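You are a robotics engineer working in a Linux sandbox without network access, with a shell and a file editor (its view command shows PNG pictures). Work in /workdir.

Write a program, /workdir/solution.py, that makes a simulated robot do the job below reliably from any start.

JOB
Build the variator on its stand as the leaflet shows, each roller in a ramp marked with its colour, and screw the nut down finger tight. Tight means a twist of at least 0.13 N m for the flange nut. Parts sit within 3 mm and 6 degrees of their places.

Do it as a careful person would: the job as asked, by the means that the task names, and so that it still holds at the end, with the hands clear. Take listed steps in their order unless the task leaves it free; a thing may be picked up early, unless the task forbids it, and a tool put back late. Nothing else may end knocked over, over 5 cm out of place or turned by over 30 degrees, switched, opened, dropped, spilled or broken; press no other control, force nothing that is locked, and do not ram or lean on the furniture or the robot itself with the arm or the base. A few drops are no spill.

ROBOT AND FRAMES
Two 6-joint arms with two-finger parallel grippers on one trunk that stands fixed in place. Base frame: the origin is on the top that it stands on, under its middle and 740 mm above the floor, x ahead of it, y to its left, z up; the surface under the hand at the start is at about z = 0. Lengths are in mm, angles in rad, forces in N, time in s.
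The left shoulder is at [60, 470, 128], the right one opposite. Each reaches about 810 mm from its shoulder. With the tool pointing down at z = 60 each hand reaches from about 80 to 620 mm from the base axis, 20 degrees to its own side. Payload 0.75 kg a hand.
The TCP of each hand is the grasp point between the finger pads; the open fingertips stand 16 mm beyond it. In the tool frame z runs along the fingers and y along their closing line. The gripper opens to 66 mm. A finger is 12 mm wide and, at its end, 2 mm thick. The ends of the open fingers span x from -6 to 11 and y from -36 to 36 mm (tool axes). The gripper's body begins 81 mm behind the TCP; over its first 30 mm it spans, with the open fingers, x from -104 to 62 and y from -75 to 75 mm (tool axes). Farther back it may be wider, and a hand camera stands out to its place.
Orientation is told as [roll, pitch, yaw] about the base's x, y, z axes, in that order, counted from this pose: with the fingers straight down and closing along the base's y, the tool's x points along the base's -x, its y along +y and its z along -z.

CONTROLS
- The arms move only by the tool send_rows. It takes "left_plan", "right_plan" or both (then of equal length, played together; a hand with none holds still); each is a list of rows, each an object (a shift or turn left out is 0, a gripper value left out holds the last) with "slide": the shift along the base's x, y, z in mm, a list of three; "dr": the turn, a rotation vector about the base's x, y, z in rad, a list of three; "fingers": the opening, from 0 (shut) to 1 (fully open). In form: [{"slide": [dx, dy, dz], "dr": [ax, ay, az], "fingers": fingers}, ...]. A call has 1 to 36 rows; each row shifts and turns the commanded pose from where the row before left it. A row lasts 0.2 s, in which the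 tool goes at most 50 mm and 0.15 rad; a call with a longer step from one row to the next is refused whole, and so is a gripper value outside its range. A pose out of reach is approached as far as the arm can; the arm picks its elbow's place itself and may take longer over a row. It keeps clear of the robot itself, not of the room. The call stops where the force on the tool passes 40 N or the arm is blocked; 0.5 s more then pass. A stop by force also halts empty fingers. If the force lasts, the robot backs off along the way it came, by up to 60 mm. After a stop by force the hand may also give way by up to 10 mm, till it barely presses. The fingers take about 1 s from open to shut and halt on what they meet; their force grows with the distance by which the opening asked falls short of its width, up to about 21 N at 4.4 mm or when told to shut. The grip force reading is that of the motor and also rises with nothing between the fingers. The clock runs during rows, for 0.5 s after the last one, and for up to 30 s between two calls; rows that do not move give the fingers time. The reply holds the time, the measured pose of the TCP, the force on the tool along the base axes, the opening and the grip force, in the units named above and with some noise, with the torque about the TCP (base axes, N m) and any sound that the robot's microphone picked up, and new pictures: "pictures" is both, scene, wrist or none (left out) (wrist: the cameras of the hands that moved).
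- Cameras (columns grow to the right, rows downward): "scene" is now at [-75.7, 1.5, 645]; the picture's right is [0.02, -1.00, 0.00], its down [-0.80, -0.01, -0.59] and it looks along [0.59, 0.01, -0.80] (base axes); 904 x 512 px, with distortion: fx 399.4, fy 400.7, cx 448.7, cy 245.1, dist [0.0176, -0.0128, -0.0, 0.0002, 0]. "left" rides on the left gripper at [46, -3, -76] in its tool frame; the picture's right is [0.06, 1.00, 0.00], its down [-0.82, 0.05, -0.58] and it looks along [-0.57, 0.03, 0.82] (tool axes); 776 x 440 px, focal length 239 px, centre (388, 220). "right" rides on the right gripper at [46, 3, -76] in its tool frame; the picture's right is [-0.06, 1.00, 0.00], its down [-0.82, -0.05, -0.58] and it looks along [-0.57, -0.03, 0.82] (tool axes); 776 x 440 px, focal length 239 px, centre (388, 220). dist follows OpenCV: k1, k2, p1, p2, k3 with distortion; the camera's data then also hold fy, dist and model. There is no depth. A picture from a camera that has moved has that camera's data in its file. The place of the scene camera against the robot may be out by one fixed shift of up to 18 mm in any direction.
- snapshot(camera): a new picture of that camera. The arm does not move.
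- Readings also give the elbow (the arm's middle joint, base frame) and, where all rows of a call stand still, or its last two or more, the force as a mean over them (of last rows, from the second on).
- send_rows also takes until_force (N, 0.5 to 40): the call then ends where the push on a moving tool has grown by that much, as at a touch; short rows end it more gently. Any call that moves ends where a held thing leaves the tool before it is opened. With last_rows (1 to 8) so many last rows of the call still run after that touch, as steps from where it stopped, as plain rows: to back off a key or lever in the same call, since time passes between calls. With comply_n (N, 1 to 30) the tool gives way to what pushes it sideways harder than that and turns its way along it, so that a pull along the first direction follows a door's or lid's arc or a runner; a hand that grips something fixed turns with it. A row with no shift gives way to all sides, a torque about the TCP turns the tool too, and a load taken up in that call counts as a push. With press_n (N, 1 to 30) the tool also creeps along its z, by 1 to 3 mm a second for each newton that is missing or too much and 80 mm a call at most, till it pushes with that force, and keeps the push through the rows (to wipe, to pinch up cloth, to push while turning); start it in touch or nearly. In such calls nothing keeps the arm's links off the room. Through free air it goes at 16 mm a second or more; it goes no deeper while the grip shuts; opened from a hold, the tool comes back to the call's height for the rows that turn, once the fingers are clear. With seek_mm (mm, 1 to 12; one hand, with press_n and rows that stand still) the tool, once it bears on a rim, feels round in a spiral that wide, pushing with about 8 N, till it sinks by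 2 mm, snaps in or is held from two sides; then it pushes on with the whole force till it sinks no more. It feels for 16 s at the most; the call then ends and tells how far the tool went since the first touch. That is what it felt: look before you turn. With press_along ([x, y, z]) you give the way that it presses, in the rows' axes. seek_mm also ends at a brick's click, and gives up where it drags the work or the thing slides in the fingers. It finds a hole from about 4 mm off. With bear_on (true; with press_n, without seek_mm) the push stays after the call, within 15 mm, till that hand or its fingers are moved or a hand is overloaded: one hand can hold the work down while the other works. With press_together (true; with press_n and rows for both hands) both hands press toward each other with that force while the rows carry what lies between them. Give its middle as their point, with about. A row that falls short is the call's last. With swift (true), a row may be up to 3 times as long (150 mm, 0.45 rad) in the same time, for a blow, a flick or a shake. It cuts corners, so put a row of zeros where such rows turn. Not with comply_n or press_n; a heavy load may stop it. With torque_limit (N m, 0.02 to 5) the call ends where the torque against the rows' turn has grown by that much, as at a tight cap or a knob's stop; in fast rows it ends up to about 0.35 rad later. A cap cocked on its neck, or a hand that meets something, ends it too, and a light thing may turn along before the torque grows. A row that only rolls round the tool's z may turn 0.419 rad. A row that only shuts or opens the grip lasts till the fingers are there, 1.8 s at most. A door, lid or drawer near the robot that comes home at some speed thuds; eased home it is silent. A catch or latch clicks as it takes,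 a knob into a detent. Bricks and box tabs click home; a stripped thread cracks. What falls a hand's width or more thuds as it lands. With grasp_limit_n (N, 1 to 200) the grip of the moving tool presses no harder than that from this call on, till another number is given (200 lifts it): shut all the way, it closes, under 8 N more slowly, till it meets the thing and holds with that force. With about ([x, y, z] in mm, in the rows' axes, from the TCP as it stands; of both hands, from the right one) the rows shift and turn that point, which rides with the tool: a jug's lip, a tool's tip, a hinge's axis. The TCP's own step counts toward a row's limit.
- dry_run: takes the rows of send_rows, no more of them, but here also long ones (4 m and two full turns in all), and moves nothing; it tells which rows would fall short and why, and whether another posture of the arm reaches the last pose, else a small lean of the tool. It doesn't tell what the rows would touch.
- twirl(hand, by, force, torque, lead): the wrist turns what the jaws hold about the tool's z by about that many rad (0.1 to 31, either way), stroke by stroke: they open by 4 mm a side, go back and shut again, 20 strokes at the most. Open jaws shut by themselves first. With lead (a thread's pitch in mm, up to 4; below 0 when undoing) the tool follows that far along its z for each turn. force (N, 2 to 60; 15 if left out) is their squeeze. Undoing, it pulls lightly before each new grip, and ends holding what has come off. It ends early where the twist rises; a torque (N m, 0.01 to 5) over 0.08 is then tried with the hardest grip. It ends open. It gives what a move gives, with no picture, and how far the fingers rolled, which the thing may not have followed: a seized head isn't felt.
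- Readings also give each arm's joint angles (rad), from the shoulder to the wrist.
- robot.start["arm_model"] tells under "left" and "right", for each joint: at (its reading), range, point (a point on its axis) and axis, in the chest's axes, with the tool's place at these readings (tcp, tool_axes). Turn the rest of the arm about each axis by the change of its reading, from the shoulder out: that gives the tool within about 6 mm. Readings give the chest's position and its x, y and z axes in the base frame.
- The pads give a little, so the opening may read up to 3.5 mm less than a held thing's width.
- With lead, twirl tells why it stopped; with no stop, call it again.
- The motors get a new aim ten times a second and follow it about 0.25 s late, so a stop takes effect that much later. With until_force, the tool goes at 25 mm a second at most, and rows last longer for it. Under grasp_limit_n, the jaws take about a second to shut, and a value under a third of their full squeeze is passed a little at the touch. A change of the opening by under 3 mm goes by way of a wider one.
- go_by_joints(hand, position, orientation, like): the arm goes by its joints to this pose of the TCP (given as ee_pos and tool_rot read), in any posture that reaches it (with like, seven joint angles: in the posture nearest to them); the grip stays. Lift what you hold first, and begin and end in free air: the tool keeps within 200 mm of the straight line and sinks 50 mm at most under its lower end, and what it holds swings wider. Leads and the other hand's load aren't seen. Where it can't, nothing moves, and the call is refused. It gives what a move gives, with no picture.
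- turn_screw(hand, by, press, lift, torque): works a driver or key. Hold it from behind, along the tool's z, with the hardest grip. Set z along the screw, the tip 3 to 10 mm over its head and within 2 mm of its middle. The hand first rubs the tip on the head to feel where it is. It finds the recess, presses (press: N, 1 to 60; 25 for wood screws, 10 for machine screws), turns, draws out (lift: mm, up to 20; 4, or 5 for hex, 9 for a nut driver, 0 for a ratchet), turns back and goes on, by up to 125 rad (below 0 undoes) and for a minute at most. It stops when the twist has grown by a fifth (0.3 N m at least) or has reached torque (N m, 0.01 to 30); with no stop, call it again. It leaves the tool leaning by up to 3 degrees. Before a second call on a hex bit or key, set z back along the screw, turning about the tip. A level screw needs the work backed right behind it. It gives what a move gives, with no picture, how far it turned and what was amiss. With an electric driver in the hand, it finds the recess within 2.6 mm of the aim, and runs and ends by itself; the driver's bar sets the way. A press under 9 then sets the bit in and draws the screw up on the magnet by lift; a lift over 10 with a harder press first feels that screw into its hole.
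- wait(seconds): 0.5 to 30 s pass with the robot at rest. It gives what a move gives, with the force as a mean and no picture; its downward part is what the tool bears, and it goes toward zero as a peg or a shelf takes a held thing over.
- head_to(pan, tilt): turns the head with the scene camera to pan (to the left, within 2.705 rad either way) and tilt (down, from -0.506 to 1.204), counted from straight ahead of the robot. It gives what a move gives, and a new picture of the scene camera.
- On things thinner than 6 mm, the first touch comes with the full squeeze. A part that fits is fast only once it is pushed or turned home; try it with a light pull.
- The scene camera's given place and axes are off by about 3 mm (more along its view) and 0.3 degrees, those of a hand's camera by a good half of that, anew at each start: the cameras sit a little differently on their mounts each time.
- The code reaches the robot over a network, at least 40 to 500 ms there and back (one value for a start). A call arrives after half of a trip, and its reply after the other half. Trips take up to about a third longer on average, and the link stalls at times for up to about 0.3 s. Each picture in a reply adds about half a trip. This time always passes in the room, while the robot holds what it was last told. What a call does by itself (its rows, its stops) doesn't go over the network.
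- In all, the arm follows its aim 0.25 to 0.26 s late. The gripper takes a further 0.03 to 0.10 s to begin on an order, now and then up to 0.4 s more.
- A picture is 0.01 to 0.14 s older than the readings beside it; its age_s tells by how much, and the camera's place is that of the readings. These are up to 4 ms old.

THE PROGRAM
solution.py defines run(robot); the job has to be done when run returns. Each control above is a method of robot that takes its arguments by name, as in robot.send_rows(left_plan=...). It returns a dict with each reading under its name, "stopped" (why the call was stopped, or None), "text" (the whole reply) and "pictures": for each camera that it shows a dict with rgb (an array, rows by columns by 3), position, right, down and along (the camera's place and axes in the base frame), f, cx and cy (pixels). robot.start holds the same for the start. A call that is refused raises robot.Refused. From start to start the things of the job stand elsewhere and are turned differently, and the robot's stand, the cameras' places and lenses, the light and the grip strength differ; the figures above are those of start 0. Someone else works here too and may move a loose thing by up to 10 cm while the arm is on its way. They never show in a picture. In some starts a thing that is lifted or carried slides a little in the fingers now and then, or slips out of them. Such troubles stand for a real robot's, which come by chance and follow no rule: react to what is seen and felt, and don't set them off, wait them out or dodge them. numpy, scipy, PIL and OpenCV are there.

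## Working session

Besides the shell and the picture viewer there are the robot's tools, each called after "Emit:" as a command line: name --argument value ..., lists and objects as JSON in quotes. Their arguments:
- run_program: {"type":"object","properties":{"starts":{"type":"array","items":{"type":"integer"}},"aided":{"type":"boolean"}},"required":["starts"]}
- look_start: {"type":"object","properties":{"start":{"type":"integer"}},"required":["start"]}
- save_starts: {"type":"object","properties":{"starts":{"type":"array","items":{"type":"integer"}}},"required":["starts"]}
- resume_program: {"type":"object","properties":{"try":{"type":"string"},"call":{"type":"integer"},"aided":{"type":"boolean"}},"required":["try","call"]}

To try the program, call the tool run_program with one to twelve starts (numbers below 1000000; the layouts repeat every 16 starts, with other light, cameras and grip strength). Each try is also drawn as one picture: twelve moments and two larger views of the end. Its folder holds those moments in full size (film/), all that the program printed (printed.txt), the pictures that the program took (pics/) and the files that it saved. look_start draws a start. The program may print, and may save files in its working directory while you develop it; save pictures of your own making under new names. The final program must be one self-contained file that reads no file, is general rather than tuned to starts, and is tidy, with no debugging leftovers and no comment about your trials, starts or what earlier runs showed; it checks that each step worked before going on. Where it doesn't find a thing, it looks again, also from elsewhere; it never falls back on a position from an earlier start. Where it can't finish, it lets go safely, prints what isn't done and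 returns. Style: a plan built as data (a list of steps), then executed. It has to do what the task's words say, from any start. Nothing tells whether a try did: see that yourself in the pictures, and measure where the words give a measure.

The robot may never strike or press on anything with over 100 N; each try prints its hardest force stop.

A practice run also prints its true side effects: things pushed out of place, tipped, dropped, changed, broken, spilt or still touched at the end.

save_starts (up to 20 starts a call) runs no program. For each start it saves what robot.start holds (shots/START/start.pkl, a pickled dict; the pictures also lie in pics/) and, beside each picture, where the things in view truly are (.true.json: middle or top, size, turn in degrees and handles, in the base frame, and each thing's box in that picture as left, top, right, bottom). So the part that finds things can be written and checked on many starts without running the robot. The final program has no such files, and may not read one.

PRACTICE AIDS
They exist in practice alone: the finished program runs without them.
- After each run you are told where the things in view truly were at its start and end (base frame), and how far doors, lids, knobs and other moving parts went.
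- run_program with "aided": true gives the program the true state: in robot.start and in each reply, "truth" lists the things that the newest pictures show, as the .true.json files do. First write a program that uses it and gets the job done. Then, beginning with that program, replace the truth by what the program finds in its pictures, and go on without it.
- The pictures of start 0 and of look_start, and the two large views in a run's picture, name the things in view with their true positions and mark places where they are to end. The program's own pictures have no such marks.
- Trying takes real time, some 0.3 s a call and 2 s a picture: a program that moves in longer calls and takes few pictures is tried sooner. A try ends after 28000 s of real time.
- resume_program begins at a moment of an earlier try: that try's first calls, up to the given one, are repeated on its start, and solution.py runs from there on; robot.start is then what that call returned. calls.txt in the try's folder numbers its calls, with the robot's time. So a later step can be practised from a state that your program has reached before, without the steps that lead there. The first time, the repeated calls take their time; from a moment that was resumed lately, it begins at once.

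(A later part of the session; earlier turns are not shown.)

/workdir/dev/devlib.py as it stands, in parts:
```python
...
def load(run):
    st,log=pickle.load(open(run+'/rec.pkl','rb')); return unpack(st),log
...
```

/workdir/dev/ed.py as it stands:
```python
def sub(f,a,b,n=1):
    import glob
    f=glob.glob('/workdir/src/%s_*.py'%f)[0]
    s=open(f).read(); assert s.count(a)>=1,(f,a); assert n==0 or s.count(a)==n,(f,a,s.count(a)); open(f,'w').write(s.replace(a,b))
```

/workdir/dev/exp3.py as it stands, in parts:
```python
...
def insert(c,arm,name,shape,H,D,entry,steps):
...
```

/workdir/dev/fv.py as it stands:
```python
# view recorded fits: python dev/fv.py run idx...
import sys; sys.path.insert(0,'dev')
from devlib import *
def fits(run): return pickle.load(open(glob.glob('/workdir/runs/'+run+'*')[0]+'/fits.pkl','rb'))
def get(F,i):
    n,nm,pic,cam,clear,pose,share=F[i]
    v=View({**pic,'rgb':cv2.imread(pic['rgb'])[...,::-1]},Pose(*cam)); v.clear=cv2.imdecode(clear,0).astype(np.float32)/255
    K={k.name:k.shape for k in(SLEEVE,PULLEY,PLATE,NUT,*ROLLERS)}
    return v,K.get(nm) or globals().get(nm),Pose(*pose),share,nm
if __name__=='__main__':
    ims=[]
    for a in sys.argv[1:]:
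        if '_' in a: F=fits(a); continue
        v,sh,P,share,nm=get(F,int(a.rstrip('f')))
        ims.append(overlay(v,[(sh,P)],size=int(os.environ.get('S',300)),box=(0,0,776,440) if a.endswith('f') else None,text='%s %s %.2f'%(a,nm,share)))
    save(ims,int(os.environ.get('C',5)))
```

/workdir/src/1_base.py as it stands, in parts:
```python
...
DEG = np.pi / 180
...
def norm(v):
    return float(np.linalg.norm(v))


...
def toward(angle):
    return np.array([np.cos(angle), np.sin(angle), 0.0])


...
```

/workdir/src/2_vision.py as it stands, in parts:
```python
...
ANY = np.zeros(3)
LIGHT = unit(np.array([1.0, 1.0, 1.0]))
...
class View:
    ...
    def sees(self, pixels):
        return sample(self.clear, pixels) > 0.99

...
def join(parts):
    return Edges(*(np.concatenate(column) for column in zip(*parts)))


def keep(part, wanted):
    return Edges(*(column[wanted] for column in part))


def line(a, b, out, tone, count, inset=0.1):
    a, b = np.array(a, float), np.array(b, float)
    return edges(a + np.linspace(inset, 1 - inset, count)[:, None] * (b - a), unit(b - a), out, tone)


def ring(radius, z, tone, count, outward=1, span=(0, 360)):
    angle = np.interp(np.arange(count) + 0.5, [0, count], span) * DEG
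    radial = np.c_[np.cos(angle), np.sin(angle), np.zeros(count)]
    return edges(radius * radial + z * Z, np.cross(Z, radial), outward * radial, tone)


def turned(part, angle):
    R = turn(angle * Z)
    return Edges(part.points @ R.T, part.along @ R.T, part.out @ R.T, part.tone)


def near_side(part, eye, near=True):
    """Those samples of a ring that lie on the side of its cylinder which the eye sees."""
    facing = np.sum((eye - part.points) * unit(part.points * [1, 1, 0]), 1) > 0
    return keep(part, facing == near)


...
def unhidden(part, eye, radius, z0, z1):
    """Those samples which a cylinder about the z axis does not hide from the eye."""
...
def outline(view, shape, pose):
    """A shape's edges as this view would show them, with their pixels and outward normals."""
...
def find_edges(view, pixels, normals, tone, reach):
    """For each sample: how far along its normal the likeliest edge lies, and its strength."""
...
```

View /workdir/v/a.png

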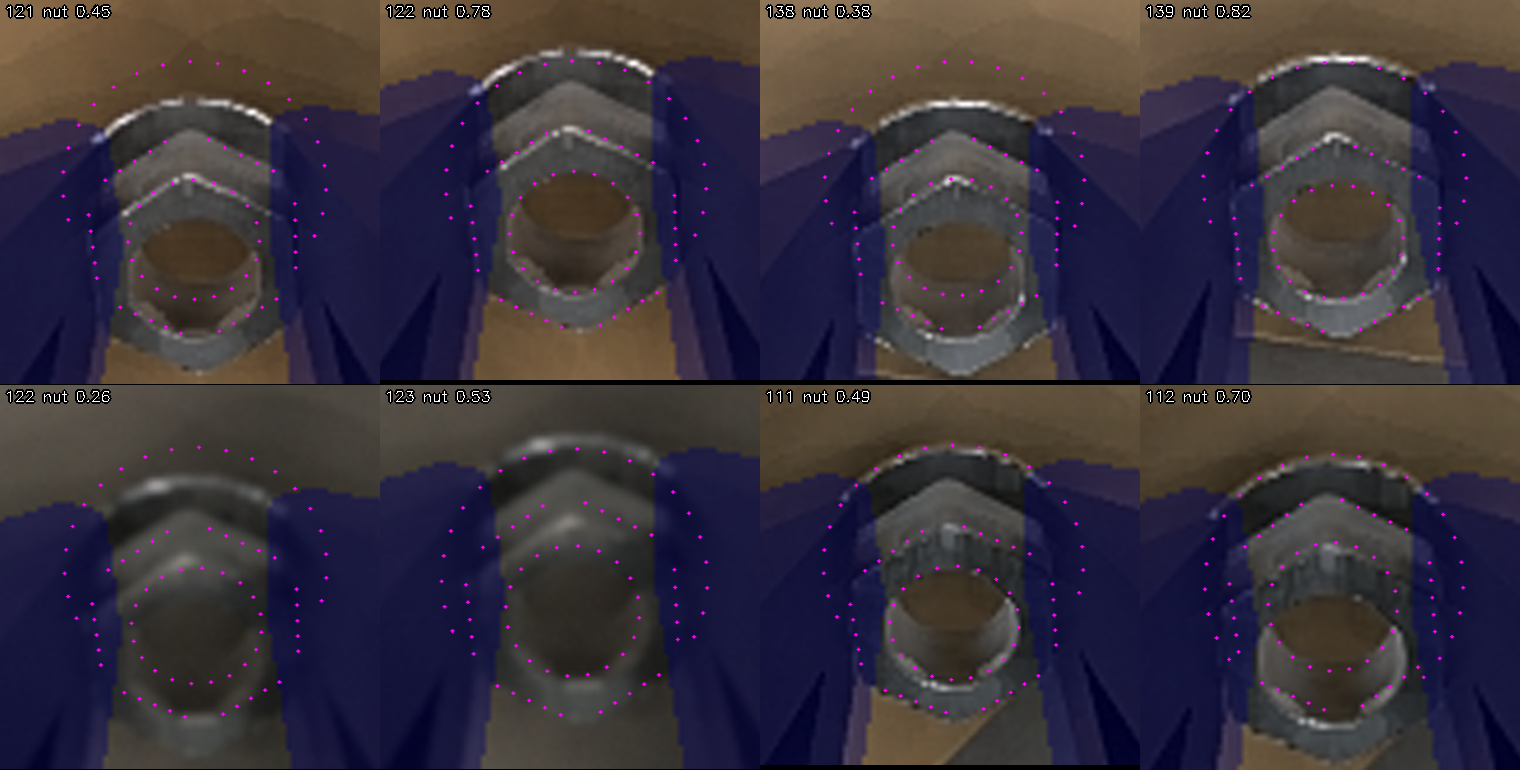

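```bash
cd /workdir; cat > /tmp/t.py <<'EOF'
import sys; sys.path.insert(0,'dev')
from fv import *
V=[]
for run in sorted(glob.glob('/workdir/runs/02[47]_*')):
    F=pickle.load(open(run+'/fits.pkl','rb'))
    for i,f in enumerate(F):
        if f[1]=='nut' and f[6]>0.9 and norm(f[5][0]-f[3][0])<115: V.append(get(F,i))
print(len(V))
def test(mk,label):
    S=[];T=[]
    for v,_,P,_,_ in V:
        part,px,nr=outline(v,mk,P); s=v.sees(px)
        if s.sum()==0: continue
        sh,st=find_edges(v,px[s],nr[s],part.tone[s],2); S+=list(sh[st>5]); T+=list((abs(sh)<.8)&(st>5))
    print(label,'median %.2f share %.2f n%d'%(np.median(S),np.mean(T),len(T)))
for z in (2,2.4,2.8,3.2,3.6,4):
    test(lambda eye: join([turned(line([8.5,-4.9,z],[8.5,4.9,z],X,ANY,5,0.2),k*60*DEG) for k in range(6) if eye@toward(k*60*DEG)>15]+[keep(ring(1,1,ANY,1),np.zeros(1,bool))]),'foot %.1f'%z)
for r,z,t,nm in ((5.5,11.6,LIGHT,'L'),(5.5,11.6,ANY,'A'),(5.2,11.6,ANY,'A'),(5.8,11.6,ANY,'A')):
    for near in(True,False): test(lambda eye: near_side(ring(r,z,t,20,-1),eye,near),'bore %s %s near=%s'%(r,nm,near))
for z in (1,1.6,2.2): test(lambda eye: unhidden(ring(12,z,ANY,32),eye,9.9,3,11.6),'flange %.1f'%z)
EOF
python /tmp/t.py
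```

```text
48Traceback (most recent call last):
  File "/tmp/t.py", line 17, in <module>
    test(lambda eye: join([turned(line([8.5,-4.9,z],[8.5,4.9,z],X,ANY,5,0.2),k*60*DEG) for k in range(6) if eye@toward(k*60*DEG)>15]+[keep(ring(1,1,ANY,1),np.zeros(1,bool))]),'foot %.1f'%z)
    ~~~~^^^^^^^^^^^^^^^^^^^^^^^^^^^^^^^^^^^^^^^^^^^^^^^^^^^^^^^^^^^^^^^^^^^^^^^^^^^^^^^^^^^^^^^^^^^^^^^^^^^^^^^^^^^^^^^^^^^^^^^^^^^^^^^^^^^^^^^^^^^^^^^^^^^^^^^^^^^^^^^^^^^^^^^^^^^^^^^^^^^^^
  File "/tmp/t.py", line 12, in test
    part,px,nr=outline(v,mk,P); s=v.sees(px)
                                  ~~~~~~^^^^
  File "/workdir/src/2_vision.py", line 72, in sees
    return sample(self.clear, pixels) > 0.99
           ~~~~~~^^^^^^^^^^^^^^^^^^^^
  File "/workdir/src/2_vision.py", line 97, in sample
    values = cv2.remap(image, padded, None, cv2.INTER_LINEAR).reshape((-1,) + image.shape[2:])
             ~~~~~~~~~^^^^^^^^^^^^^^^^^^^^^^^^^^^^^^^^^^^^^^^
cv2.error: OpenCV(4.12.0) /io/opencv/modules/imgproc/src/imgwarp.cpp:1703: error: (-215:Assertion failed) !_map1.empty() in function 'remap'
```

```bash
cd /workdir; python - <<'EOF'
import sys; sys.path.insert(0,'dev')
from ed import sub
sub(2,"np.zeros((-len(rows) % 512, 2), np.float32)","np.zeros((512 - len(rows) % 512, 2), np.float32)")
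EOF
python /tmp/t.py
```

```text
48
foot 2.0 median -0.33 share 0.67 n465
foot 2.4 median -0.03 share 0.66 n461
foot 2.8 median 0.28 share 0.64 n461
foot 3.2 median 0.46 share 0.50 n459
foot 3.6 median 0.66 share 0.34 n459
foot 4.0 median 0.76 share 0.29 n458
bore 5.5 L near=True median 0.03 share 0.97 n438
bore 5.5 L near=False median 0.00 share 0.99 n521
bore 5.5 A near=True median 0.02 share 0.96 n438
bore 5.5 A near=False median 0.00 share 0.99 n521
bore 5.2 A near=True median -0.70 share 0.63 n446
bore 5.2 A near=False median -0.67 share 0.66 n514
bore 5.8 A near=True median 0.73 share 0.59 n435
bore 5.8 A near=False median 0.65 share 0.73 n520
flange 1.0 median -0.16 share 0.90 n915
flange 1.6 median 0.05 share 0.96 n914
flange 2.2 median 0.14 share 0.86 n915
```

```bash
cd /workdir && wc -l src/*.py && cat src/7_cell.py
```

```text
  111 src/1_base.py
  242 src/2_vision.py
  260 src/3_shapes.py
  255 src/4_arm.py
  221 src/5_bench.py
  166 src/6_grips.py
  260 src/7_cell.py
  365 src/8_job.py
 1880 total


# ---------------------------------------------------------------- handling the parts

HEAD_POSES = [(0.0, 0.95), (0.3, 1.0), (-0.3, 1.0)]
VANTAGES = np.array([[90, 0, 0], [-100, 0, 0], [80, -190, 0], [-80, -190, 0], [80, 200, 0], [-80, 200, 0]])

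# The uppermost thing on the stand, from which the hands take their bearings: its shape and pose,
# and the height of its foot on the stand.
Landmark = namedtuple("Landmark", "shape pose seat")


class Cell:
    """The robot at its bench: it finds parts, takes them and carries them."""

    def __init__(self, robot):
        self.robot = robot
        self.arms = self.left, self.right = Arm(self, "left"), Arm(self, "right")
        self.bench = self.planner = self.landmark = None
        self.loose = KINDS + 2 * ROLLERS
        self.astray = None                                      # where a part was lost sight of

    def call(self, control, **arguments):
        reply = getattr(self.robot, control)(**arguments)
        for arm in self.arms:
            arm.read(reply)
        return reply

    def travel(self, arm, goal, opening=None, look=False):
        arm.move(*self.planner.route(arm, goal), pace=22.0 if arm.hold else 35.0, opening=opening, look=look)

    def park(self, arm):
        home = Pose(flat(arm.shoulder) + [270, 0, 200], TOOL_DOWN)
        if norm(arm.pose.p - home.p) < 30:
            return
        if self.planner:
            self.travel(arm, home)
        else:
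            arm.move(arm.within_reach(arm.pose.at_height(max(arm.pose.p[2], home.p[2]))), home)

    def survey(self, head=HEAD_POSES[0]):
        """Clears the scene camera's view and looks the bench over."""
        for arm in sorted(self.arms, key=lambda arm: abs(arm.pose.p[1] - arm.shoulder[1])):
            self.park(arm)
        pan, tilt = head
        picture = self.call("head_to", pan=pan, tilt=tilt)["pictures"]["scene"]
        bench = self.bench or Bench(picture)
        view = bench.view_of(picture)
        stand = bench.find_stand(view)
        if stand and norm(stand.p - bench.stand.p) > 12:
            moved = upright(stand.p, bench.stand.yaw + wrap(stand.yaw - bench.stand.yaw, np.pi))
            self.landmark = self.landmark._replace(pose=moved @ bench.stand.inverse() @ self.landmark.pose)
            bench.stand = moved
        bench.survey(view, self.loose)
        if not self.bench:
            bench.rails = [Post(spot, 36, RAIL_TOP) for kind in ROLLERS for spot in bench.spots[kind.name][:3]]
            self.bench, self.planner = bench, Planner(bench, self.right)
            self.landmark = Landmark(bare_stand, bench.stand, 0.0)

    def call_up(self, arm):
        """Makes room for an arm, and has it measure its errors against the stand if it hasn't yet."""
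        self.park(self.left if arm is self.right else self.right)
        if len(arm.sightings) >= 2:
            return
        shape, known, _ = self.landmark
        tips = []
        for swivel, lean, distance in ((-0.55, 0, 150), (0.45, 0.3, 130), (-1.35, 0.15, 125), (0, 0, 115)):
            tool = self.planner.viewpoint(arm, self.bench.stand.p, distance, swivel, lean)
            if tool is None or len(arm.sightings) == 3:
                continue
            self.travel(arm, tool, FULL_OPENING, look=True)
            fit = fit_shape(View(arm.picture, arm.mount), fingertips(arm.width), upright(np.zeros(3)),
                            [2, 2, 2, 1e-4, 1e-4, 1e-4], (10, 7, 5, 3, 2, 2))
            if fit.share > max(tips, default=FOUND):
                arm.mount = arm.mount.shifted(-fit.pose.p)
                tips.append(fit.share)
            view, slack = arm.look(), [20, 20, 20, 0.1, 0.1, 0.1]
            poses = [spun(known, a * DEG).shifted(dz * Z) for a in range(-9, 10, 3) for dz in (-10, 0, 10)]
            fit = best_fit(view, shape, poses, 25 if arm.sightings else 50, slack)
            fit = max(fit, fit_shape(view, shape, fit.pose, slack, (12, 8, 6, 4, 3, 2, 2)), key=share_of)
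            if fit.share > FOUND:
                arm.calibrate(known @ fit.pose.inverse() @ view.camera)
        if len(arm.sightings) < 2:
            raise Failed(f"the {arm.side} hand's camera did not make out the stand")

    # -- finding

    def look_at(self, spot, distance):
        """Points the nearer hand at a spot, and gives its arm; None if it cannot."""
        left, right = (norm(flat(spot - arm.shoulder)) for arm in self.arms)
        arm = self.right if right < max(left, 590) else self.left
        self.call_up(arm)
        for swivel in (0, 0.7, -0.7, 1.4, -1.4):
            tool = self.planner.viewpoint(arm, spot, distance, swivel)
            if tool:
                self.travel(arm, tool, FULL_OPENING, look=True)
                return arm
        return None

    def inspect(self, kind, spot):
        """Looks closely at a spot, and again if the part seems to lie off it; gives the arm that
        looked and the part's pose, or None."""
        seen = spot
        for radius in (48, 20):
            aim, arm = seen, self.look_at(seen, 80)
            if arm is None:
                return None
            view = self.bench.hide_likenesses(arm.look())
            fit = self.bench.search(view, kind, aim, radius)
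            seen = middle_of(kind, fit.pose)
            if fit.share < 0.6 * kind.proof or norm(flat(seen - aim)) < 18:
                break
        if fit.share < kind.proof or (kind is SLEEVE and self.bench.search(view, NUT, seen, 14).share > fit.share):
            return None
        self.bench.forget(kind, spot)
        self.bench.note(kind, fit.pose)
        return arm, fit.pose

    def inspect_askew(self, kind, spot):
        """The same for a part that may have fallen onto something; a second view has to bear it out."""
        top = np.clip(self.bench.ground(spot, 60), 30, 80) + 20
        heights = np.arange(self.bench.floor(spot, -70) + kind.rests[0].lift, top, 16)
        spot = flat(spot) + heights.mean() * Z
        arm = self.look_at(spot, 100)
        if arm is None:
            return None
        fit = search_askew(self.bench.hide_likenesses(arm.look()), kind, spot, heights)
        arm = fit.share > kind.proof and self.look_at(middle_of(kind, fit.pose), 65)
        if not arm:
            return None
        view = self.bench.hide_likenesses(arm.look())
        fit = weighed(view, kind, best_fit(view, kind.shape, [fit.pose], 10, ANY_WAY))
        if fit.share < kind.proof + 0.1:
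            return None
        self.bench.note(kind, fit.pose)
        return arm, fit.pose

    def looks_for(self, kind):
        """Looks where the part was last seen, then with the scene camera, then with the hands' cameras."""
        bench, astray, self.astray = self.bench, self.astray, None
        if astray is not None:
            astray = flat(astray) + (bench.floor(astray) + kind.height / 2) * Z
            yield bench.off_base(astray) > 30 and self.inspect(kind, astray)
            yield self.inspect_askew(kind, astray)
        yield from (self.inspect(kind, spot) for spot in bench.spots[kind.name][:1])
        for count, head in enumerate(HEAD_POSES, 2):
            self.survey(head)
            yield from (self.inspect(kind, spot) for spot in bench.spots[kind.name][:count])
        yield from (self.inspect_askew(kind, spot) for spot in [bench.stand.p] + bench.spots[kind.name][:2])
        for offset in VANTAGES:
            arm = self.look_at(bench.stand.p + offset, 220)
            if arm:
                yield from (self.inspect(kind, spot) for spot in bench.spots_in(arm.look(), self.loose, kind)[:2])

    def find(self, kind):
        found = next(filter(None, self.looks_for(kind)), None)
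        if found is None:
            raise Failed(f"no {kind.name} was found")
        return found

    # -- taking and setting down

    def follow(self, arm, kind, part, shift):
        """The part's pose as the hand sees it now."""
        view, slack = arm.look(), slack_of(kind, part, shift)
        fit = fit_shape(view, kind.shape, part, slack, (2 * shift, 6, 4, 3, 2, 2))
        if fit.share < SURE:
            poses = [pose.shifted(dz * Z) for pose in slightly_spun(kind, part) for dz in (-2, 0, 2)]
            fit = improved(fit, best_fit(view, kind.shape, poses, shift, slack))
        if fit.share < 0.7 * kind.proof or norm(fit.pose.p - part.p) > 2.5 * shift:
            raise Failed(f"the {kind.name} is no longer where it was seen")
        return fit.pose

    def pick(self, arm, kind, part, tool):
        """Takes a part with this grip, looking again on the way in."""
        grip, width = part.inverse() @ tool, width_of(kind, tool.inverse() @ part)
        tips = tool.points(FINGERTIP)
        clear = 8 + np.max((tips - part.points(cylinder(min(kind.radius, 16), kind.height))) @ tool.axis)
        roomy = self.planner.allows(arm, tool, width + SPARE_OPENING, 1, middle_of(kind, part))
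        spare = SPARE_OPENING if roomy else SCANT_OPENING
        self.travel(arm, backed(tool, clear + 15), width + spare)
        arm.move(backed(tool, clear), pace=12.0, look=True)
        part = self.follow(arm, kind, part, 5)
        arm.move(backed(part @ grip, clear - 4), part @ grip, pace=8.0)
        for _ in range(3):
            arm.settle(part @ grip, 0.7)
            part = self.follow(arm, kind, part, 3)
            if norm((part @ grip).p - arm.pose.p) < 1.3:
                break
        held = arm.pose.inverse() @ part
        if not arm.close_on(width, spare):
            arm.settle(backed(arm.pose, 2), 0.7)
            part = self.follow(arm, kind, part, 3)
            held = arm.pose.inverse() @ part
            if not arm.close_on(width, spare):
                raise Failed(f"the fingers did not close well on the {kind.name}")
        self.bench.forget(kind, middle_of(kind, part))
        arm.hold = Hold(kind, held.shifted(-held.points(kind.grip * Z)[1] * Y), arm.width)
        arm.move(arm.within_reach(arm.pose.shifted(22 * Z)), pace=10.0, look=True)
        self.check_hold(arm)

    def check_hold(self, arm):
        """Measures how the part lies in the fingers; it may have turned, slid or swung there."""
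        kind, held, _ = arm.hold
        view, slack = arm.look(upright(np.zeros(3))), [2, 0.7, 2, 0.02, 1e-4 if by_its_ends(held) else 0.05, 0.02]
        fit = fit_shape(view, kind.shape, held, slack)
        if fit.share < SURE:
            pivot = Pose(held.points(kind.grip * Z), np.eye(3))
            swings = [0] if by_its_ends(held) else range(-24, 25, 8)
            poses = [pivot @ Pose(dz * Z, turn(a * DEG * Y)) @ pivot.inverse() @ pose
                     for dz, a, pose in product((-3, 0, 3, 6, 10), swings, slightly_spun(kind, held))]
            fit = improved(fit, best_fit(view, kind.shape, poses, 6, slack))
        if kind.is_disc:
            poses = [spun(fit.pose, a * DEG) for a in np.arange(-15, 16, 1.5)]
            fit = max(fit, best_fit(view, kind.shape, poses, 1, slack), key=share_of)
        if fit.share > 0.5 * FOUND:
            arm.hold = arm.hold._replace(pose=fit.pose)

    def let_go(self, arm, spare, rise):
        arm.relax()
        arm.set_fingers(arm.width + spare)
        arm.move(arm.within_reach(arm.pose.shifted(rise * Z)), pace=10.0, free=False)

    def set_down(self, arm, landing):
        kind = arm.hold.kind
        self.travel(arm, landing.shifted(14 * Z) @ arm.hold.pose.inverse(), look=True)
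        self.check_hold(arm)
        tool = landing @ arm.hold.pose.inverse()
        arm.move(tool.shifted(6 * Z), pace=8.0)
        for depth in (2, 6, 10):
            arm.move(tool.shifted(-depth * Z), pace=4.0, free=False)
            if arm.pose.p[2] > tool.p[2] - depth + 1.8:
                break
        self.let_go(arm, SPARE_OPENING, 25)
        self.bench.note(kind, landing)

    def put_aside(self, arm):
        """Sets down whatever the hand holds."""
        kind, held, _ = arm.hold
        places = self.bench.places(kind, arm.pose.p, self.right.shoulder)
        for level in (kind in ROLLERS, kind not in ROLLERS):
            landing = self.planner.landing(arm, kind, held, places, level)
            if landing:
                return self.set_down(arm, landing)
        raise Failed(f"no place was found for the {kind.name}")

    def fetch(self, kind):
        """Gets a part into the right hand, passing it over or setting it upright first if need be."""
        for arm in self.arms:
            if arm.hold:
                self.put_aside(arm)
        for _ in range(5):
            arm, part = self.find(kind)
            tool = self.planner.fitting_grip(kind, part) if arm is self.right else None
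            if tool:
                return self.pick(arm, kind, part, tool)
            part, tool, landing = self.planner.transfer(arm, kind, part)
            self.pick(arm, kind, part, tool)
            self.set_down(arm, landing)
        raise Failed(f"the {kind.name} could not be brought within reach")
```

```bash
cd /workdir && cat src/2_vision.py src/3_shapes.py
```

```text
# ---------------------------------------------------------------- pictures and edge fitting

# Colour steps from the inside of an edge to its outside; ANY takes a step of any kind.
ANY = np.zeros(3)
LIGHT = unit(np.array([1.0, 1.0, 1.0]))
DARK = -LIGHT
BLUE = unit(np.array([-1.0, 0.0, 1.0]))
RED = 1.3 * unit(np.array([1.0, -1.6, 0.5]))                   # these two show faintly, and count for more
GREEN = 2.4 * unit(np.array([-1.0, 1.0, 0.0]))
BRASS = unit(np.array([0.4, 0.6, -1.0]))

# Corners of a finger's gripping face in the tool frame, y counted outward from that face.
FINGER = np.array([[8.9, 0.1, 17.2], [-1.2, -0.1, 16.5], [-11.8, 3.0, -11.5], [11.5, 17.3, -5.7]])
FINGERTIP = np.array([3.8, 0.0, 16.5])

# Samples of a thing's edges: points, tangents, outward directions and colour steps.
Edges = namedtuple("Edges", "points along out tone")
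# A fitted pose, with the share of its edges that were found and the number that were in view.
Fit = namedtuple("Fit", "pose share count")
FOUND, SURE = 0.5, 0.7                                         # the shares that show a thing, and leave no doubt


def share_of(fit):
    return fit.share


def improved(fit, rival):
    """The rival, if it is clearly the better fit."""
    return rival if rival.share > max(fit.share + 0.1, 0.8 * FOUND) else fit


class View:
    """A picture with its camera; the camera's z looks ahead and its x to the picture's right."""

    def __init__(self, picture, camera=None):
        self.rgb = np.asarray(picture["rgb"], np.float32)
        self.camera = camera or camera_of(picture)
        self.focal = np.array([picture["f"], picture.get("fy", picture["f"])], float)
        self.centre = np.array([picture["cx"], picture["cy"]], float) - 0.5
        self.dist = np.array(picture.get("dist", np.zeros(5)), float)
        self.clear = np.ones(self.rgb.shape[:2], np.float32)

    def project(self, points):
        local = (points - self.camera.p) @ self.camera.R
        xy = local[..., :2] / np.maximum(local[..., 2:], 1.0)
        if self.dist.any():
            k1, k2, p1, p2, k3 = self.dist
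            x, y = xy[..., 0], xy[..., 1]
            r2 = np.minimum(x * x + y * y, 3.0)
            gain = 1 + r2 * (k1 + r2 * (k2 + r2 * k3))
            xy = np.stack([x * gain + 2 * p1 * x * y + p2 * (r2 + 2 * x * x),
                           y * gain + 2 * p2 * x * y + p1 * (r2 + 2 * y * y)], -1)
        return xy * self.focal + self.centre

    def along_sight(self, point, z):
        """The point at this height that lies behind the same pixel."""
        return self.camera.p + (point - self.camera.p) * (z - self.camera.p[2]) / (point[2] - self.camera.p[2])

    def hue(self, points):
        """How much redder than green the picture is at these points."""
        colours = sample(self.rgb, self.project(points))
        return (colours[..., 0] - colours[..., 1]) / (colours[..., 0] + colours[..., 1] + 10)

    def warmth(self, points):
        """How much redder than blue the picture is at these points."""
        colours = sample(self.rgb, self.project(points))
        return (colours[..., 0] - colours[..., 2]) / (colours[..., 0] + colours[..., 2] + 20)

    def sees(self, pixels):
        return sample(self.clear, pixels) > 0.99

    def hide(self, points, margin=2):
        """Masks the picture of the convex body around these points."""
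        hull = cv2.convexHull(np.clip(self.project(points), -4000, 4000).round().astype(np.int32))
        cv2.fillConvexPoly(self.clear, hull, 0)
        cv2.polylines(self.clear, [hull], True, 0, 2 * margin + 1)

    def hide_fingers(self, tool, width):
        for side in (-1, 1):
            tip, heel, back, edge = FINGER
            body = np.array([tip, heel, heel + 3 * (back - heel), tip + 3 * (edge - tip),
                             tip + [0.5, 2.5, 0], [16, 70, -45], [0, 0, -45]])
            self.hide(tool.points(body * [1, side, 1] + side * width / 2 * Y))


def camera_of(picture):
    axes = np.array([picture["right"], picture["down"], picture["along"]], float).T
    return Pose(np.array(picture["position"], float), turn(turn_vector(axes)))


def sample(image, pixels):
    """The image at these pixels, interpolated; zero outside it."""
    rows = np.asarray(pixels, np.float32).reshape(-1, 2)
    padded = np.concatenate([rows, np.zeros((512 - len(rows) % 512, 2), np.float32)]).reshape(-1, 512, 2)
    values = cv2.remap(image, padded, None, cv2.INTER_LINEAR).reshape((-1,) + image.shape[2:])
    return values[:len(rows)].reshape(np.shape(pixels)[:-1] + image.shape[2:])


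def edges(points, along, out, tone):
    points = np.atleast_2d(points)
    return Edges(points, *(np.broadcast_to(v, points.shape) for v in (along, out, tone)))


def join(parts):
    return Edges(*(np.concatenate(column) for column in zip(*parts)))


def keep(part, wanted):
    return Edges(*(column[wanted] for column in part))


def line(a, b, out, tone, count, inset=0.1):
    a, b = np.array(a, float), np.array(b, float)
    return edges(a + np.linspace(inset, 1 - inset, count)[:, None] * (b - a), unit(b - a), out, tone)


def ring(radius, z, tone, count, outward=1, span=(0, 360)):
    angle = np.interp(np.arange(count) + 0.5, [0, count], span) * DEG
    radial = np.c_[np.cos(angle), np.sin(angle), np.zeros(count)]
    return edges(radius * radial + z * Z, np.cross(Z, radial), outward * radial, tone)


def turned(part, angle):
    R = turn(angle * Z)
    return Edges(part.points @ R.T, part.along @ R.T, part.out @ R.T, part.tone)


def near_side(part, eye, near=True):
    """Those samples of a ring that lie on the side of its cylinder which the eye sees."""
    facing = np.sum((eye - part.points) * unit(part.points * [1, 1, 0]), 1) > 0
    return keep(part, facing == near)


def cylinder(radius, top):
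    return np.concatenate([ring(radius, z, ANY, 16).points for z in (0, top)])


def flanks(radius, z0, z1, eye, tone, count):
    """The two outlines of a cylinder's side."""
    half = np.arccos(min(radius / max(norm(eye[:2]), 1e-6), 1.0))
    normals = [toward(heading(eye) + side * half) for side in (-1, 1)]
    both = join([line(radius * n + z0 * Z, radius * n + z1 * Z, n, tone, count) for n in normals])
    return keep(both, np.full(2 * count, half > 0.3))


def unhidden(part, eye, radius, z0, z1):
    """Those samples which a cylinder about the z axis does not hide from the eye."""
    rise = eye[2] - part.points[:, 2:]
    ends = np.clip((np.array([z0, z1]) - part.points[:, 2:]) / np.where(abs(rise) < 1e-6, 1e-6, rise), 0, 1)
    run = eye[:2] - part.points[:, :2]
    closest = -np.sum(part.points[:, :2] * run, 1) / np.maximum(np.sum(run * run, 1), 1e-9)
    t = np.clip(closest, ends.min(1), ends.max(1))
    inside = np.linalg.norm(part.points[:, :2] + t[:, None] * run, axis=1) < radius
    return keep(part, ~inside | (ends[:, 0] == ends[:, 1]))


def outline(view, shape, pose):
    """A shape's edges as this view would show them, with their pixels and outward normals."""
    part = shape(pose.inverse().points(view.camera.p))
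    pixels = view.project(pose.points(part.points))
    along = view.project(pose.points(part.points + 0.1 * part.along)) - pixels
    out = view.project(pose.points(part.points + 0.1 * part.out)) - pixels
    normals = unit(along[:, ::-1] * [1, -1])
    normals *= np.where(np.sum(normals * out, 1, keepdims=True) < 0, -1, 1)
    return part, pixels, normals


def step_strength(change, tone):
    """How much of the wanted colour step there is in these changes of colour."""
    signed = np.maximum(-np.sum(change * tone, -1), 0)
    return np.where(np.any(tone != 0, -1), signed, np.linalg.norm(change, axis=-1))


def find_edges(view, pixels, normals, tone, reach):
    """For each sample: how far along its normal the likeliest edge lies, and its strength."""
    offsets = np.arange(-reach - 1, reach + 1.01, 0.5)
    across = pixels[:, None] + normals[:, None] * offsets[:, None]
    sideways = (normals[:, ::-1] * [1, -1])[:, None]
    colours = sum(sample(view.rgb, across + k * sideways) for k in (-1, 0, 1)) / 3
    strength = step_strength(colours[:, 2:] - colours[:, :-2], tone[:, None])
    offsets, across = offsets[2:-2], across[:, 2:-2]
    before, middle, after = strength[:, :-2], strength[:, 1:-1], strength[:, 2:]
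    crest = (middle >= before) & (middle > after) & view.sees(across)
    merit = crest * np.sqrt(middle) * np.exp(-0.5 * (offsets / reach) ** 2)
    best = (np.arange(len(pixels)), merit.argmax(1))
    bend = np.minimum(before[best] - 2 * middle[best] + after[best], -1e-6)
    shift = offsets[best[1]] + np.clip(0.25 * (before[best] - after[best]) / bend, -0.5, 0.5)
    return shift, middle[best] * crest[best]


def fit_shape(view, shape, guess, slack, reaches=(6, 4, 3, 2, 2), prior=None):
    """Fits a shape's edges to the picture. slack: how far it may lie from the prior, along and
    about x, y and z."""
    pose, prior = guess, prior or guess
    stiffness = 1 / np.array(slack, float)
    for reach in reaches:
        part, pixels, normals = outline(view, shape, pose)
        seen = view.sees(pixels)
        if seen.sum() < 8:
            return Fit(guess, 0.0, 0)
        part, pixels, normals = keep(part, seen), pixels[seen], normals[seen]
        shift, strength = find_edges(view, pixels, normals, part.tone, reach)
        found = pixels + normals * shift[:, None]
        trust = np.clip((strength - 3) / 12, 0, 1)
        for scale in np.array([0.5, 0.3, 0.2, 0.2]) * reach:
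            points = pose.points(part.points)
            pixels = view.project(points)
            miss = np.sum((found - pixels) * normals, 1)
            slope = np.stack([np.sum((view.project(points + 0.01 * a) - pixels) * normals, 1) / 0.01
                              for a in (X, Y, Z)], 1)
            slope = np.c_[slope, np.cross(points - pose.p, slope)]
            weight = trust / (1 + (miss / scale) ** 2) ** 2
            off = np.r_[prior.p - pose.p, turn_vector(prior.R @ pose.R.T)]
            step = np.linalg.solve(slope.T @ (slope * weight[:, None]) + np.diag(stiffness ** 2),
                                   slope.T @ (weight * miss) + stiffness ** 2 * off)
            pose = Pose(pose.p + step[:3], turn(step[3:]) @ pose.R)
    return Fit(pose, float(np.mean((abs(miss) < 0.8) & (strength > 5))), len(miss))


def scan(view, shape, poses, shifts, blur=1.2):
    """How well the shape's edges meet the picture's at each pose (rows) and shift (columns)."""
    smooth = cv2.GaussianBlur(view.rgb, (0, 0), blur)
    du, dv = (cv2.Sobel(smooth, cv2.CV_32F, dx, 1 - dx, ksize=1) / 2 for dx in (1, 0))
    size = np.sqrt(np.sum(du * du + dv * dv, 2, keepdims=True)) + 4.0
    du, dv = du / size * view.clear[..., None], dv / size * view.clear[..., None]
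    scores = []
    for pose in poses:
        part, _, normals = outline(view, shape, pose)
        pixels = view.project(pose.points(part.points) + shifts[:, None])
        change = sample(du, pixels) * normals[:, :1] + sample(dv, pixels) * normals[:, 1:]
        seen = sample(view.clear, pixels).sum(1)
        scores.append(step_strength(change, part.tone).sum(1) / np.maximum(seen, 0.6 * len(normals)))
    return np.array(scores)


def disc(radius, step):
    """Level shifts on a grid, out to this radius."""
    ticks = np.arange(-np.floor(radius / step), radius / step + 0.01) * step
    grid = np.stack(np.meshgrid(ticks, ticks, [0.0]), -1).reshape(-1, 3)
    return grid[np.linalg.norm(grid, axis=1) <= radius]


# ---------------------------------------------------------------- the things, as edge models
# Each takes the eye's place in the thing's own frame, whose origin is the middle of its foot.

BOARD = np.array([130.0, 330.0, 10.0])             # half depth, half width, top
LEAFLET_RISE = unit(np.array([0.5, 0.0, 1.0]))
BASE = np.array([50.0, 65.0, 13.4])                # the same of the stand's base
SHAFT_TOP = 78.0
CORE = 6.5                                         # the radius of a roller's brass core
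WALL_TOP = 17.1                                    # of the ramps' walls, over the pulley's foot


def board(eye):
    sides = []
    for normal, half, span in ((X, 130, 330), (-X, 130, 330), (Y, 330, 130), (-Y, 330, 130)):
        middle, across = half * normal + BOARD[2] * Z, span * np.cross(Z, normal)
        sides.append(line(middle - across, middle + across, normal, -BLUE, span // 6, 0.02))
    return join(sides)


def leaflet(eye):
    sides = [line(s * 210 * Y, s * 210 * Y + 200 * LEAFLET_RISE, s * Y, LIGHT, 15) for s in (-1, 1)]
    return join(sides + [line(-210 * Y, 210 * Y, -X, LIGHT, 40, 0.03)])


def stand_base(eye):
    sides = []
    for normal, half, span in ((X, 50, 65), (-X, 50, 65), (Y, 65, 50), (-Y, 65, 50)):
        middle = half * normal + (1.1 if eye @ normal > half else 13.4) * Z
        across = span * np.cross(Z, normal)
        sides.append(line(middle - across, middle + across, normal, BLUE, 24, 0.05))
    return join(sides)


def shaft_end(eye):
    return join([flanks(5.95, 67, 75, eye, ANY, 5), near_side(ring(5.4, 76.7, ANY, 24), eye, False)])


def bare_stand(eye):
    low = join([stand_base(eye), ring(21.3, 22.6, -BLUE, 40), ring(13.1, 22.6, LIGHT, 24, -1)])
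    return join([unhidden(low, eye, 8.5, 13, 78), flanks(7.3, 33, 61, eye, ANY, 10), shaft_end(eye)])


def sleeved_stand(eye):
    low = unhidden(join([stand_base(eye), ring(21.3, 22.6, -BLUE, 40)]), eye, 13, 13, 55)
    return join([unhidden(low, eye, 8.5, 13, 78), shaft_end(eye)])


def sleeve(eye):
    steep = abs(eye[2] - 19) > norm(eye[:2])
    parts = [flanks(12, 2, 36, eye, ANY, 6 if steep else 16)]
    for end, side in ((0, -1), (38, 1)):
        facing = side * (eye[2] - end) > 0.2 * norm(eye[:2])
        if facing or not steep:
            parts.append(near_side(ring(12, end - 1.1 * side, LIGHT if steep else ANY, 32), eye))
        if facing:
            parts += [ring(10.6, end, ANY, 32), ring(7.35, end - 1.2 * side, LIGHT if steep else ANY, 24, -1)]
    return join(parts)


def pulley_sixth(tone):
    """One ramp, along x: the edges on the rim, and those down in the dish."""
    rim = [ring(radius, 27, step, count, outward, span)
           for radius, outward in ((54.55, 1), (52.2, -1))
           for step, count, span in ((tone, 4, (-6.3, 6.3)), (ANY, 6, (10, 50)))]
    dish = [line([x, -5.85, z], [x, 5.85, z], out, tone, 4, 0.15) for x, z, out in ((39.05, 9.5, -X), (49.85, 12.1, X))]
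    for side in (-1, 1):
        end = toward(side * 7.9 * DEG)
        rim.append(line(52.2 * end + 27 * Z, 54.55 * end + 27 * Z, side * Y, tone, 2, 0.35))
        dish.append(line([39.05, side * 5.85, 9.5], [49.85, side * 5.85, 12.1], side * Y, tone, 4, 0.15))
        dish += [line([22, side * y, WALL_TOP], [48, side * y, WALL_TOP], out * side * Y, LIGHT, 5)
                 for y, out in ((8.85, -1), (10.55, 1))]
    return join(rim), join(dish)


PULLEY_RIM, PULLEY_DISH = (join([turned(pulley_sixth((RED, GREEN)[k % 2])[level], k * 60 * DEG) for k in range(6)])
                           for level in (0, 1))


def pulley_rim(eye):
    return join([PULLEY_RIM, unhidden(ring(57, 2.95, ANY, 48), eye, 55.3, 4, 27)])


def pulley(eye):
    dish = unhidden(PULLEY_DISH, eye, 16.5, 11, 28)
    at_rim = dish.points + (27 - dish.points[:, 2:]) / (eye[2] - dish.points[:, 2:]) * (eye - dish.points)
    return join([pulley_rim(eye), keep(dish, np.linalg.norm(at_rim[:, :2], axis=1) < 51.5),
                 ring(15.9, 28, LIGHT, 24), ring(13.8, 28, BRASS, 24)])


def roller(tone):
    def shape(eye):
        parts = [flanks(8.65, 0, 13.3, eye, tone, 8)]
        for end, side in ((0, -1), (13.3, 1)):
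            averted = side * (eye[2] - end) < 0
            rim = near_side(ring(8.65, end, tone, 28), eye, averted)
            parts.append(rim._replace(out=rim.out * 0.01 + side * Z) if averted else rim)
            if side * (eye[2] - end) > 0.15 * norm(eye[:2]):
                parts.append(near_side(ring(CORE, end, tone, 24, -1), eye))
        return join(parts)
    return shape


def plate(eye):
    parts = [ring(7.57, 20.5, LIGHT, 24, -1), near_side(ring(13.77, 20.5, LIGHT, 32), eye)]
    for angle in np.array([30, 150, 270]) * DEG:
        local = turn(-angle * Z) @ eye
        slide = [ring(50.6, 1, BRASS, 20, 1, (12, 108)), line([42.9, -2.8, 7.25], [42.9, 2.8, 7.25], X, ANY, 2, 0.3)]
        if local[0] > 39.2:
            slide.append(line([39.2, -6.9, 7.25], [39.2, 6.9, 7.25], -X, -BRASS, 6))
        for side in (-1, 1):
            y, slot = side * 6.9, side * 2.8
            flank = ([39.2, y, 7.25], [47.3, y, 7.25]) if side * local[1] < 6.9 else ([39.2, y, 5.1], [49.3, y, 1.5])
            slide += [line(*flank, side * Y, -BRASS, 5),
                      line([42.9, slot, 7.25], [50.35, slot, 7.25], -side * Y, ANY, 3, 0.25),
                      line([50.35, slot, 7.25], [50.35, y, 7.25], X, ANY, 2, 0.3)]
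        parts.append(turned(join(slide), angle))
    return join(parts)


def covered_pulley(eye):
    """The ramp plate, with the pulley's rim under it."""
    down = (PULLEY.seat - PLATE.seat) * Z
    rim = pulley_rim(eye - down)
    return join([plate(eye), rim._replace(points=rim.points + down)])


def nut(eye):
    flats = [turned(line([8.5, -4.9, 11.6], [8.5, 4.9, 11.6], X, ANY, 5, 0.2), k * 60 * DEG) for k in range(6)]
    return join(flats + [ring(5.5, 11.6, LIGHT, 20, -1), unhidden(ring(12, 1.6, ANY, 32), eye, 9.9, 3, 11.6)])


def fingertips(width):
    def shape(eye):
        parts = []
        for side in (-1, 1):
            tip, heel, back, edge = FINGER * [1, side, 1] + side * width / 2 * Y
            parts += [line(tip, heel, -side * Y, DARK, 8, 0.2),
                      line(heel, heel + 0.6 * (back - heel), -side * Y, DARK, 16, 0.07),
                      line(tip, tip + 0.55 * (edge - tip), X + Z, DARK, 16)]
        return join(parts)
    return shape


# ---------------------------------------------------------------- the parts

# A way of lying on the bench: the tilt, the height of the middle, and the headings and spins that
# look different, all angles in degrees.
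Rest = namedtuple("Rest", "tilt lift headings spins")

# body: the radius, top and bore of the cylinders that enclose it. width: between the fingers, across its axis.
# grip: the height on its axis at which it is held, pad: that point's x in the tool frame, and depth:
# how far the fingertips go beyond it. seat: the height of its foot on the stand, and entries: how far
# above the seat it meets something that it has to slip over. proof: the share of its edges that has
# to be found before a thing is taken for it.
class Kind(namedtuple("Kind", "name shape body width grip pad depth seat entries proof rests")):
    @property
    def radius(self):
        return max(radius for radius, _, _ in self.body)

    @property
    def height(self):
        return max(top for _, top, _ in self.body)

    @property
    def is_disc(self):
        return self.radius > 2 * self.height


SLEEVE = Kind("sleeve", sleeve, [(12, 38, 0)], 24, 28, 3.4, 6, 16.5, [61.5], 0.62,
              [Rest(0, 19, [0], [0]), Rest(90, 12, range(0, 180, 12), [0])])
PULLEY = Kind("pulley", pulley, [(57, WALL_TOP, 0), (57, 27, 51), (16, 28, 0)], 31.8, 24, 3.4, 4.5, 24.2, [54], 0.42,
              [Rest(0, 14, [0], range(0, 120, 8))])
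PLATE = Kind("ramp plate", plate, [(51, 7.3, 0), (14, 20.5, 0)], 27.5, 17.4, 3.4, 3.5, 43.6, [28.5, 11], 0.42,
             [Rest(0, 10.2, [0], range(0, 120, 8))])
NUT = Kind("flange nut", nut, [(12, 3, 0), (9.8, 11.6, 0)], 17, 7.6, 1.0, 2.4, 65.4, [5.3], 0.62,
           [Rest(0, 5.8, [0], [0, 20, 40]), Rest(35, 8, range(0, 360, 30), [0, 30])])
ROLLERS = RED_ROLLER, GREEN_ROLLER = [
    Kind(name, roller(tone), [(8.65, 13.3, 0)], 17.3, 6.65, 3.4, 1.5, None, [7], 0.52,
         [Rest(90, 8.65, range(0, 180, 15), [0]), Rest(0, 6.65, [0], [0])])
    for name, tone in (("red roller", RED), ("green roller", GREEN))]
KINDS = [SLEEVE, PULLEY, PLATE, NUT] + ROLLERS

ANY_WAY = [8, 8, 8, 0.2, 0.2, 0.2]                             # the slack for a part that lies askew


def middle_of(kind, pose):
    return pose.points(kind.height / 2 * Z)


def stands(pose):
    return abs(pose.axis[2]) > 0.6


def end_for_end(kind, pose):
    return pose @ Pose(kind.height * Z, turn(np.pi * X))


def slightly_spun(kind, pose):
    return [spun(pose, a * DEG) for a in range(-24, 25, 4)] if kind.is_disc else [pose]


def slack_of(kind, pose, shift):
    """How far a fit may stray from this pose: a small part that lies flat is taken to stay so."""
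    askew = abs(wrap(pose.tilt, np.pi / 2)) > 0.2
    lean = 0.2 if askew else 0.1 if kind.is_disc else 0.03
    return [shift, shift, 3, lean, lean, 0.2]


def best_fit(view, shape, poses, radius, slack, allowed=None):
    """Scans these poses over the allowed level shifts up to the radius, and fits the likeliest ones."""
    pixel = norm(poses[0].p - view.camera.p) / view.focal[0]
    step = max(1.3 * pixel, radius / 26)
    shifts = disc(radius, step)
    if allowed:
        shifts = shifts[allowed(shifts)]
    if len(shifts) == 0:
        return Fit(poses[0], 0.0, 0)
    scores = scan(view, shape, poses, shifts, 0.8 * step / pixel)
    reach = int(2 + 2 * step / pixel)
    fits = []
    for _ in range(3):
        i, j = np.unravel_index(scores.argmax(), scores.shape)
        fits.append(fit_shape(view, shape, poses[i].shifted(shifts[j]), slack, (reach, reach, 3, 2, 2)))
        scores[i, np.linalg.norm(shifts - shifts[j], axis=1) < 3 * step] = 0
    return max(fits, key=share_of)


def weighed(view, kind, fit):
    """A fit counts for less where much of the part is hidden, and a nut's for nothing if it is seen edge on."""
    edge_on = kind is NUT and unit(view.camera.p - fit.pose.p) @ fit.pose.axis < 0.35
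    return fit._replace(share=0.0 if edge_on else fit.share * min(fit.count / 32, 1))


def search(view, kind, rests, spot, radius, floors, bears=None):
    """The best fit of a part that lies in one of these ways near the line of sight to this spot.
    bears tells at which points one of the floors is to be reckoned with."""
    fits = []
    for rest, floor in product(rests, floors):
        middle = view.along_sight(spot, floor + rest.lift)
        turns = [turn(a * DEG * Z) @ turn(rest.tilt * DEG * Y) @ turn(b * DEG * Z)
                 for a in rest.headings for b in rest.spins]
        poses = [Pose(middle - R[:, 2] * kind.height / 2, R) for R in turns]
        allowed = bears and (lambda shifts: bears(floor, middle + shifts))
        fit = best_fit(view, kind.shape, poses, radius, slack_of(kind, poses[0], 8), allowed)
        fits.append(weighed(view, kind, fit))
    return max(fits, key=share_of)


def search_askew(view, kind, spot, heights):
    """The best fit of a part that has fallen near this spot, and may lean on something in any way."""
    tilts = range(0, 50, 14) if kind.is_disc else range(0, 50 if kind is NUT else 90, 22)
    spins = kind.rests[0].spins[::3] if kind.is_disc else [0, 30] if kind is NUT else [0]
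    rests = [Rest(tilt, 0, np.linspace(0, 360, 1 + int(16 * np.sin(tilt * DEG)), endpoint=False), spins)
             for tilt in tilts]
    patches = [(spot, 95)] if kind.is_disc else [(spot + shift, 42) for shift in disc(50, 50)]
    best = max((search(view, kind, rests, aim, radius, heights) for aim, radius in patches), key=share_of)
    poses = [spun(best.pose, a * DEG) for a in kind.rests[0].spins]
    return max(best, weighed(view, kind, best_fit(view, kind.shape, poses, 6, ANY_WAY)), key=share_of)
```

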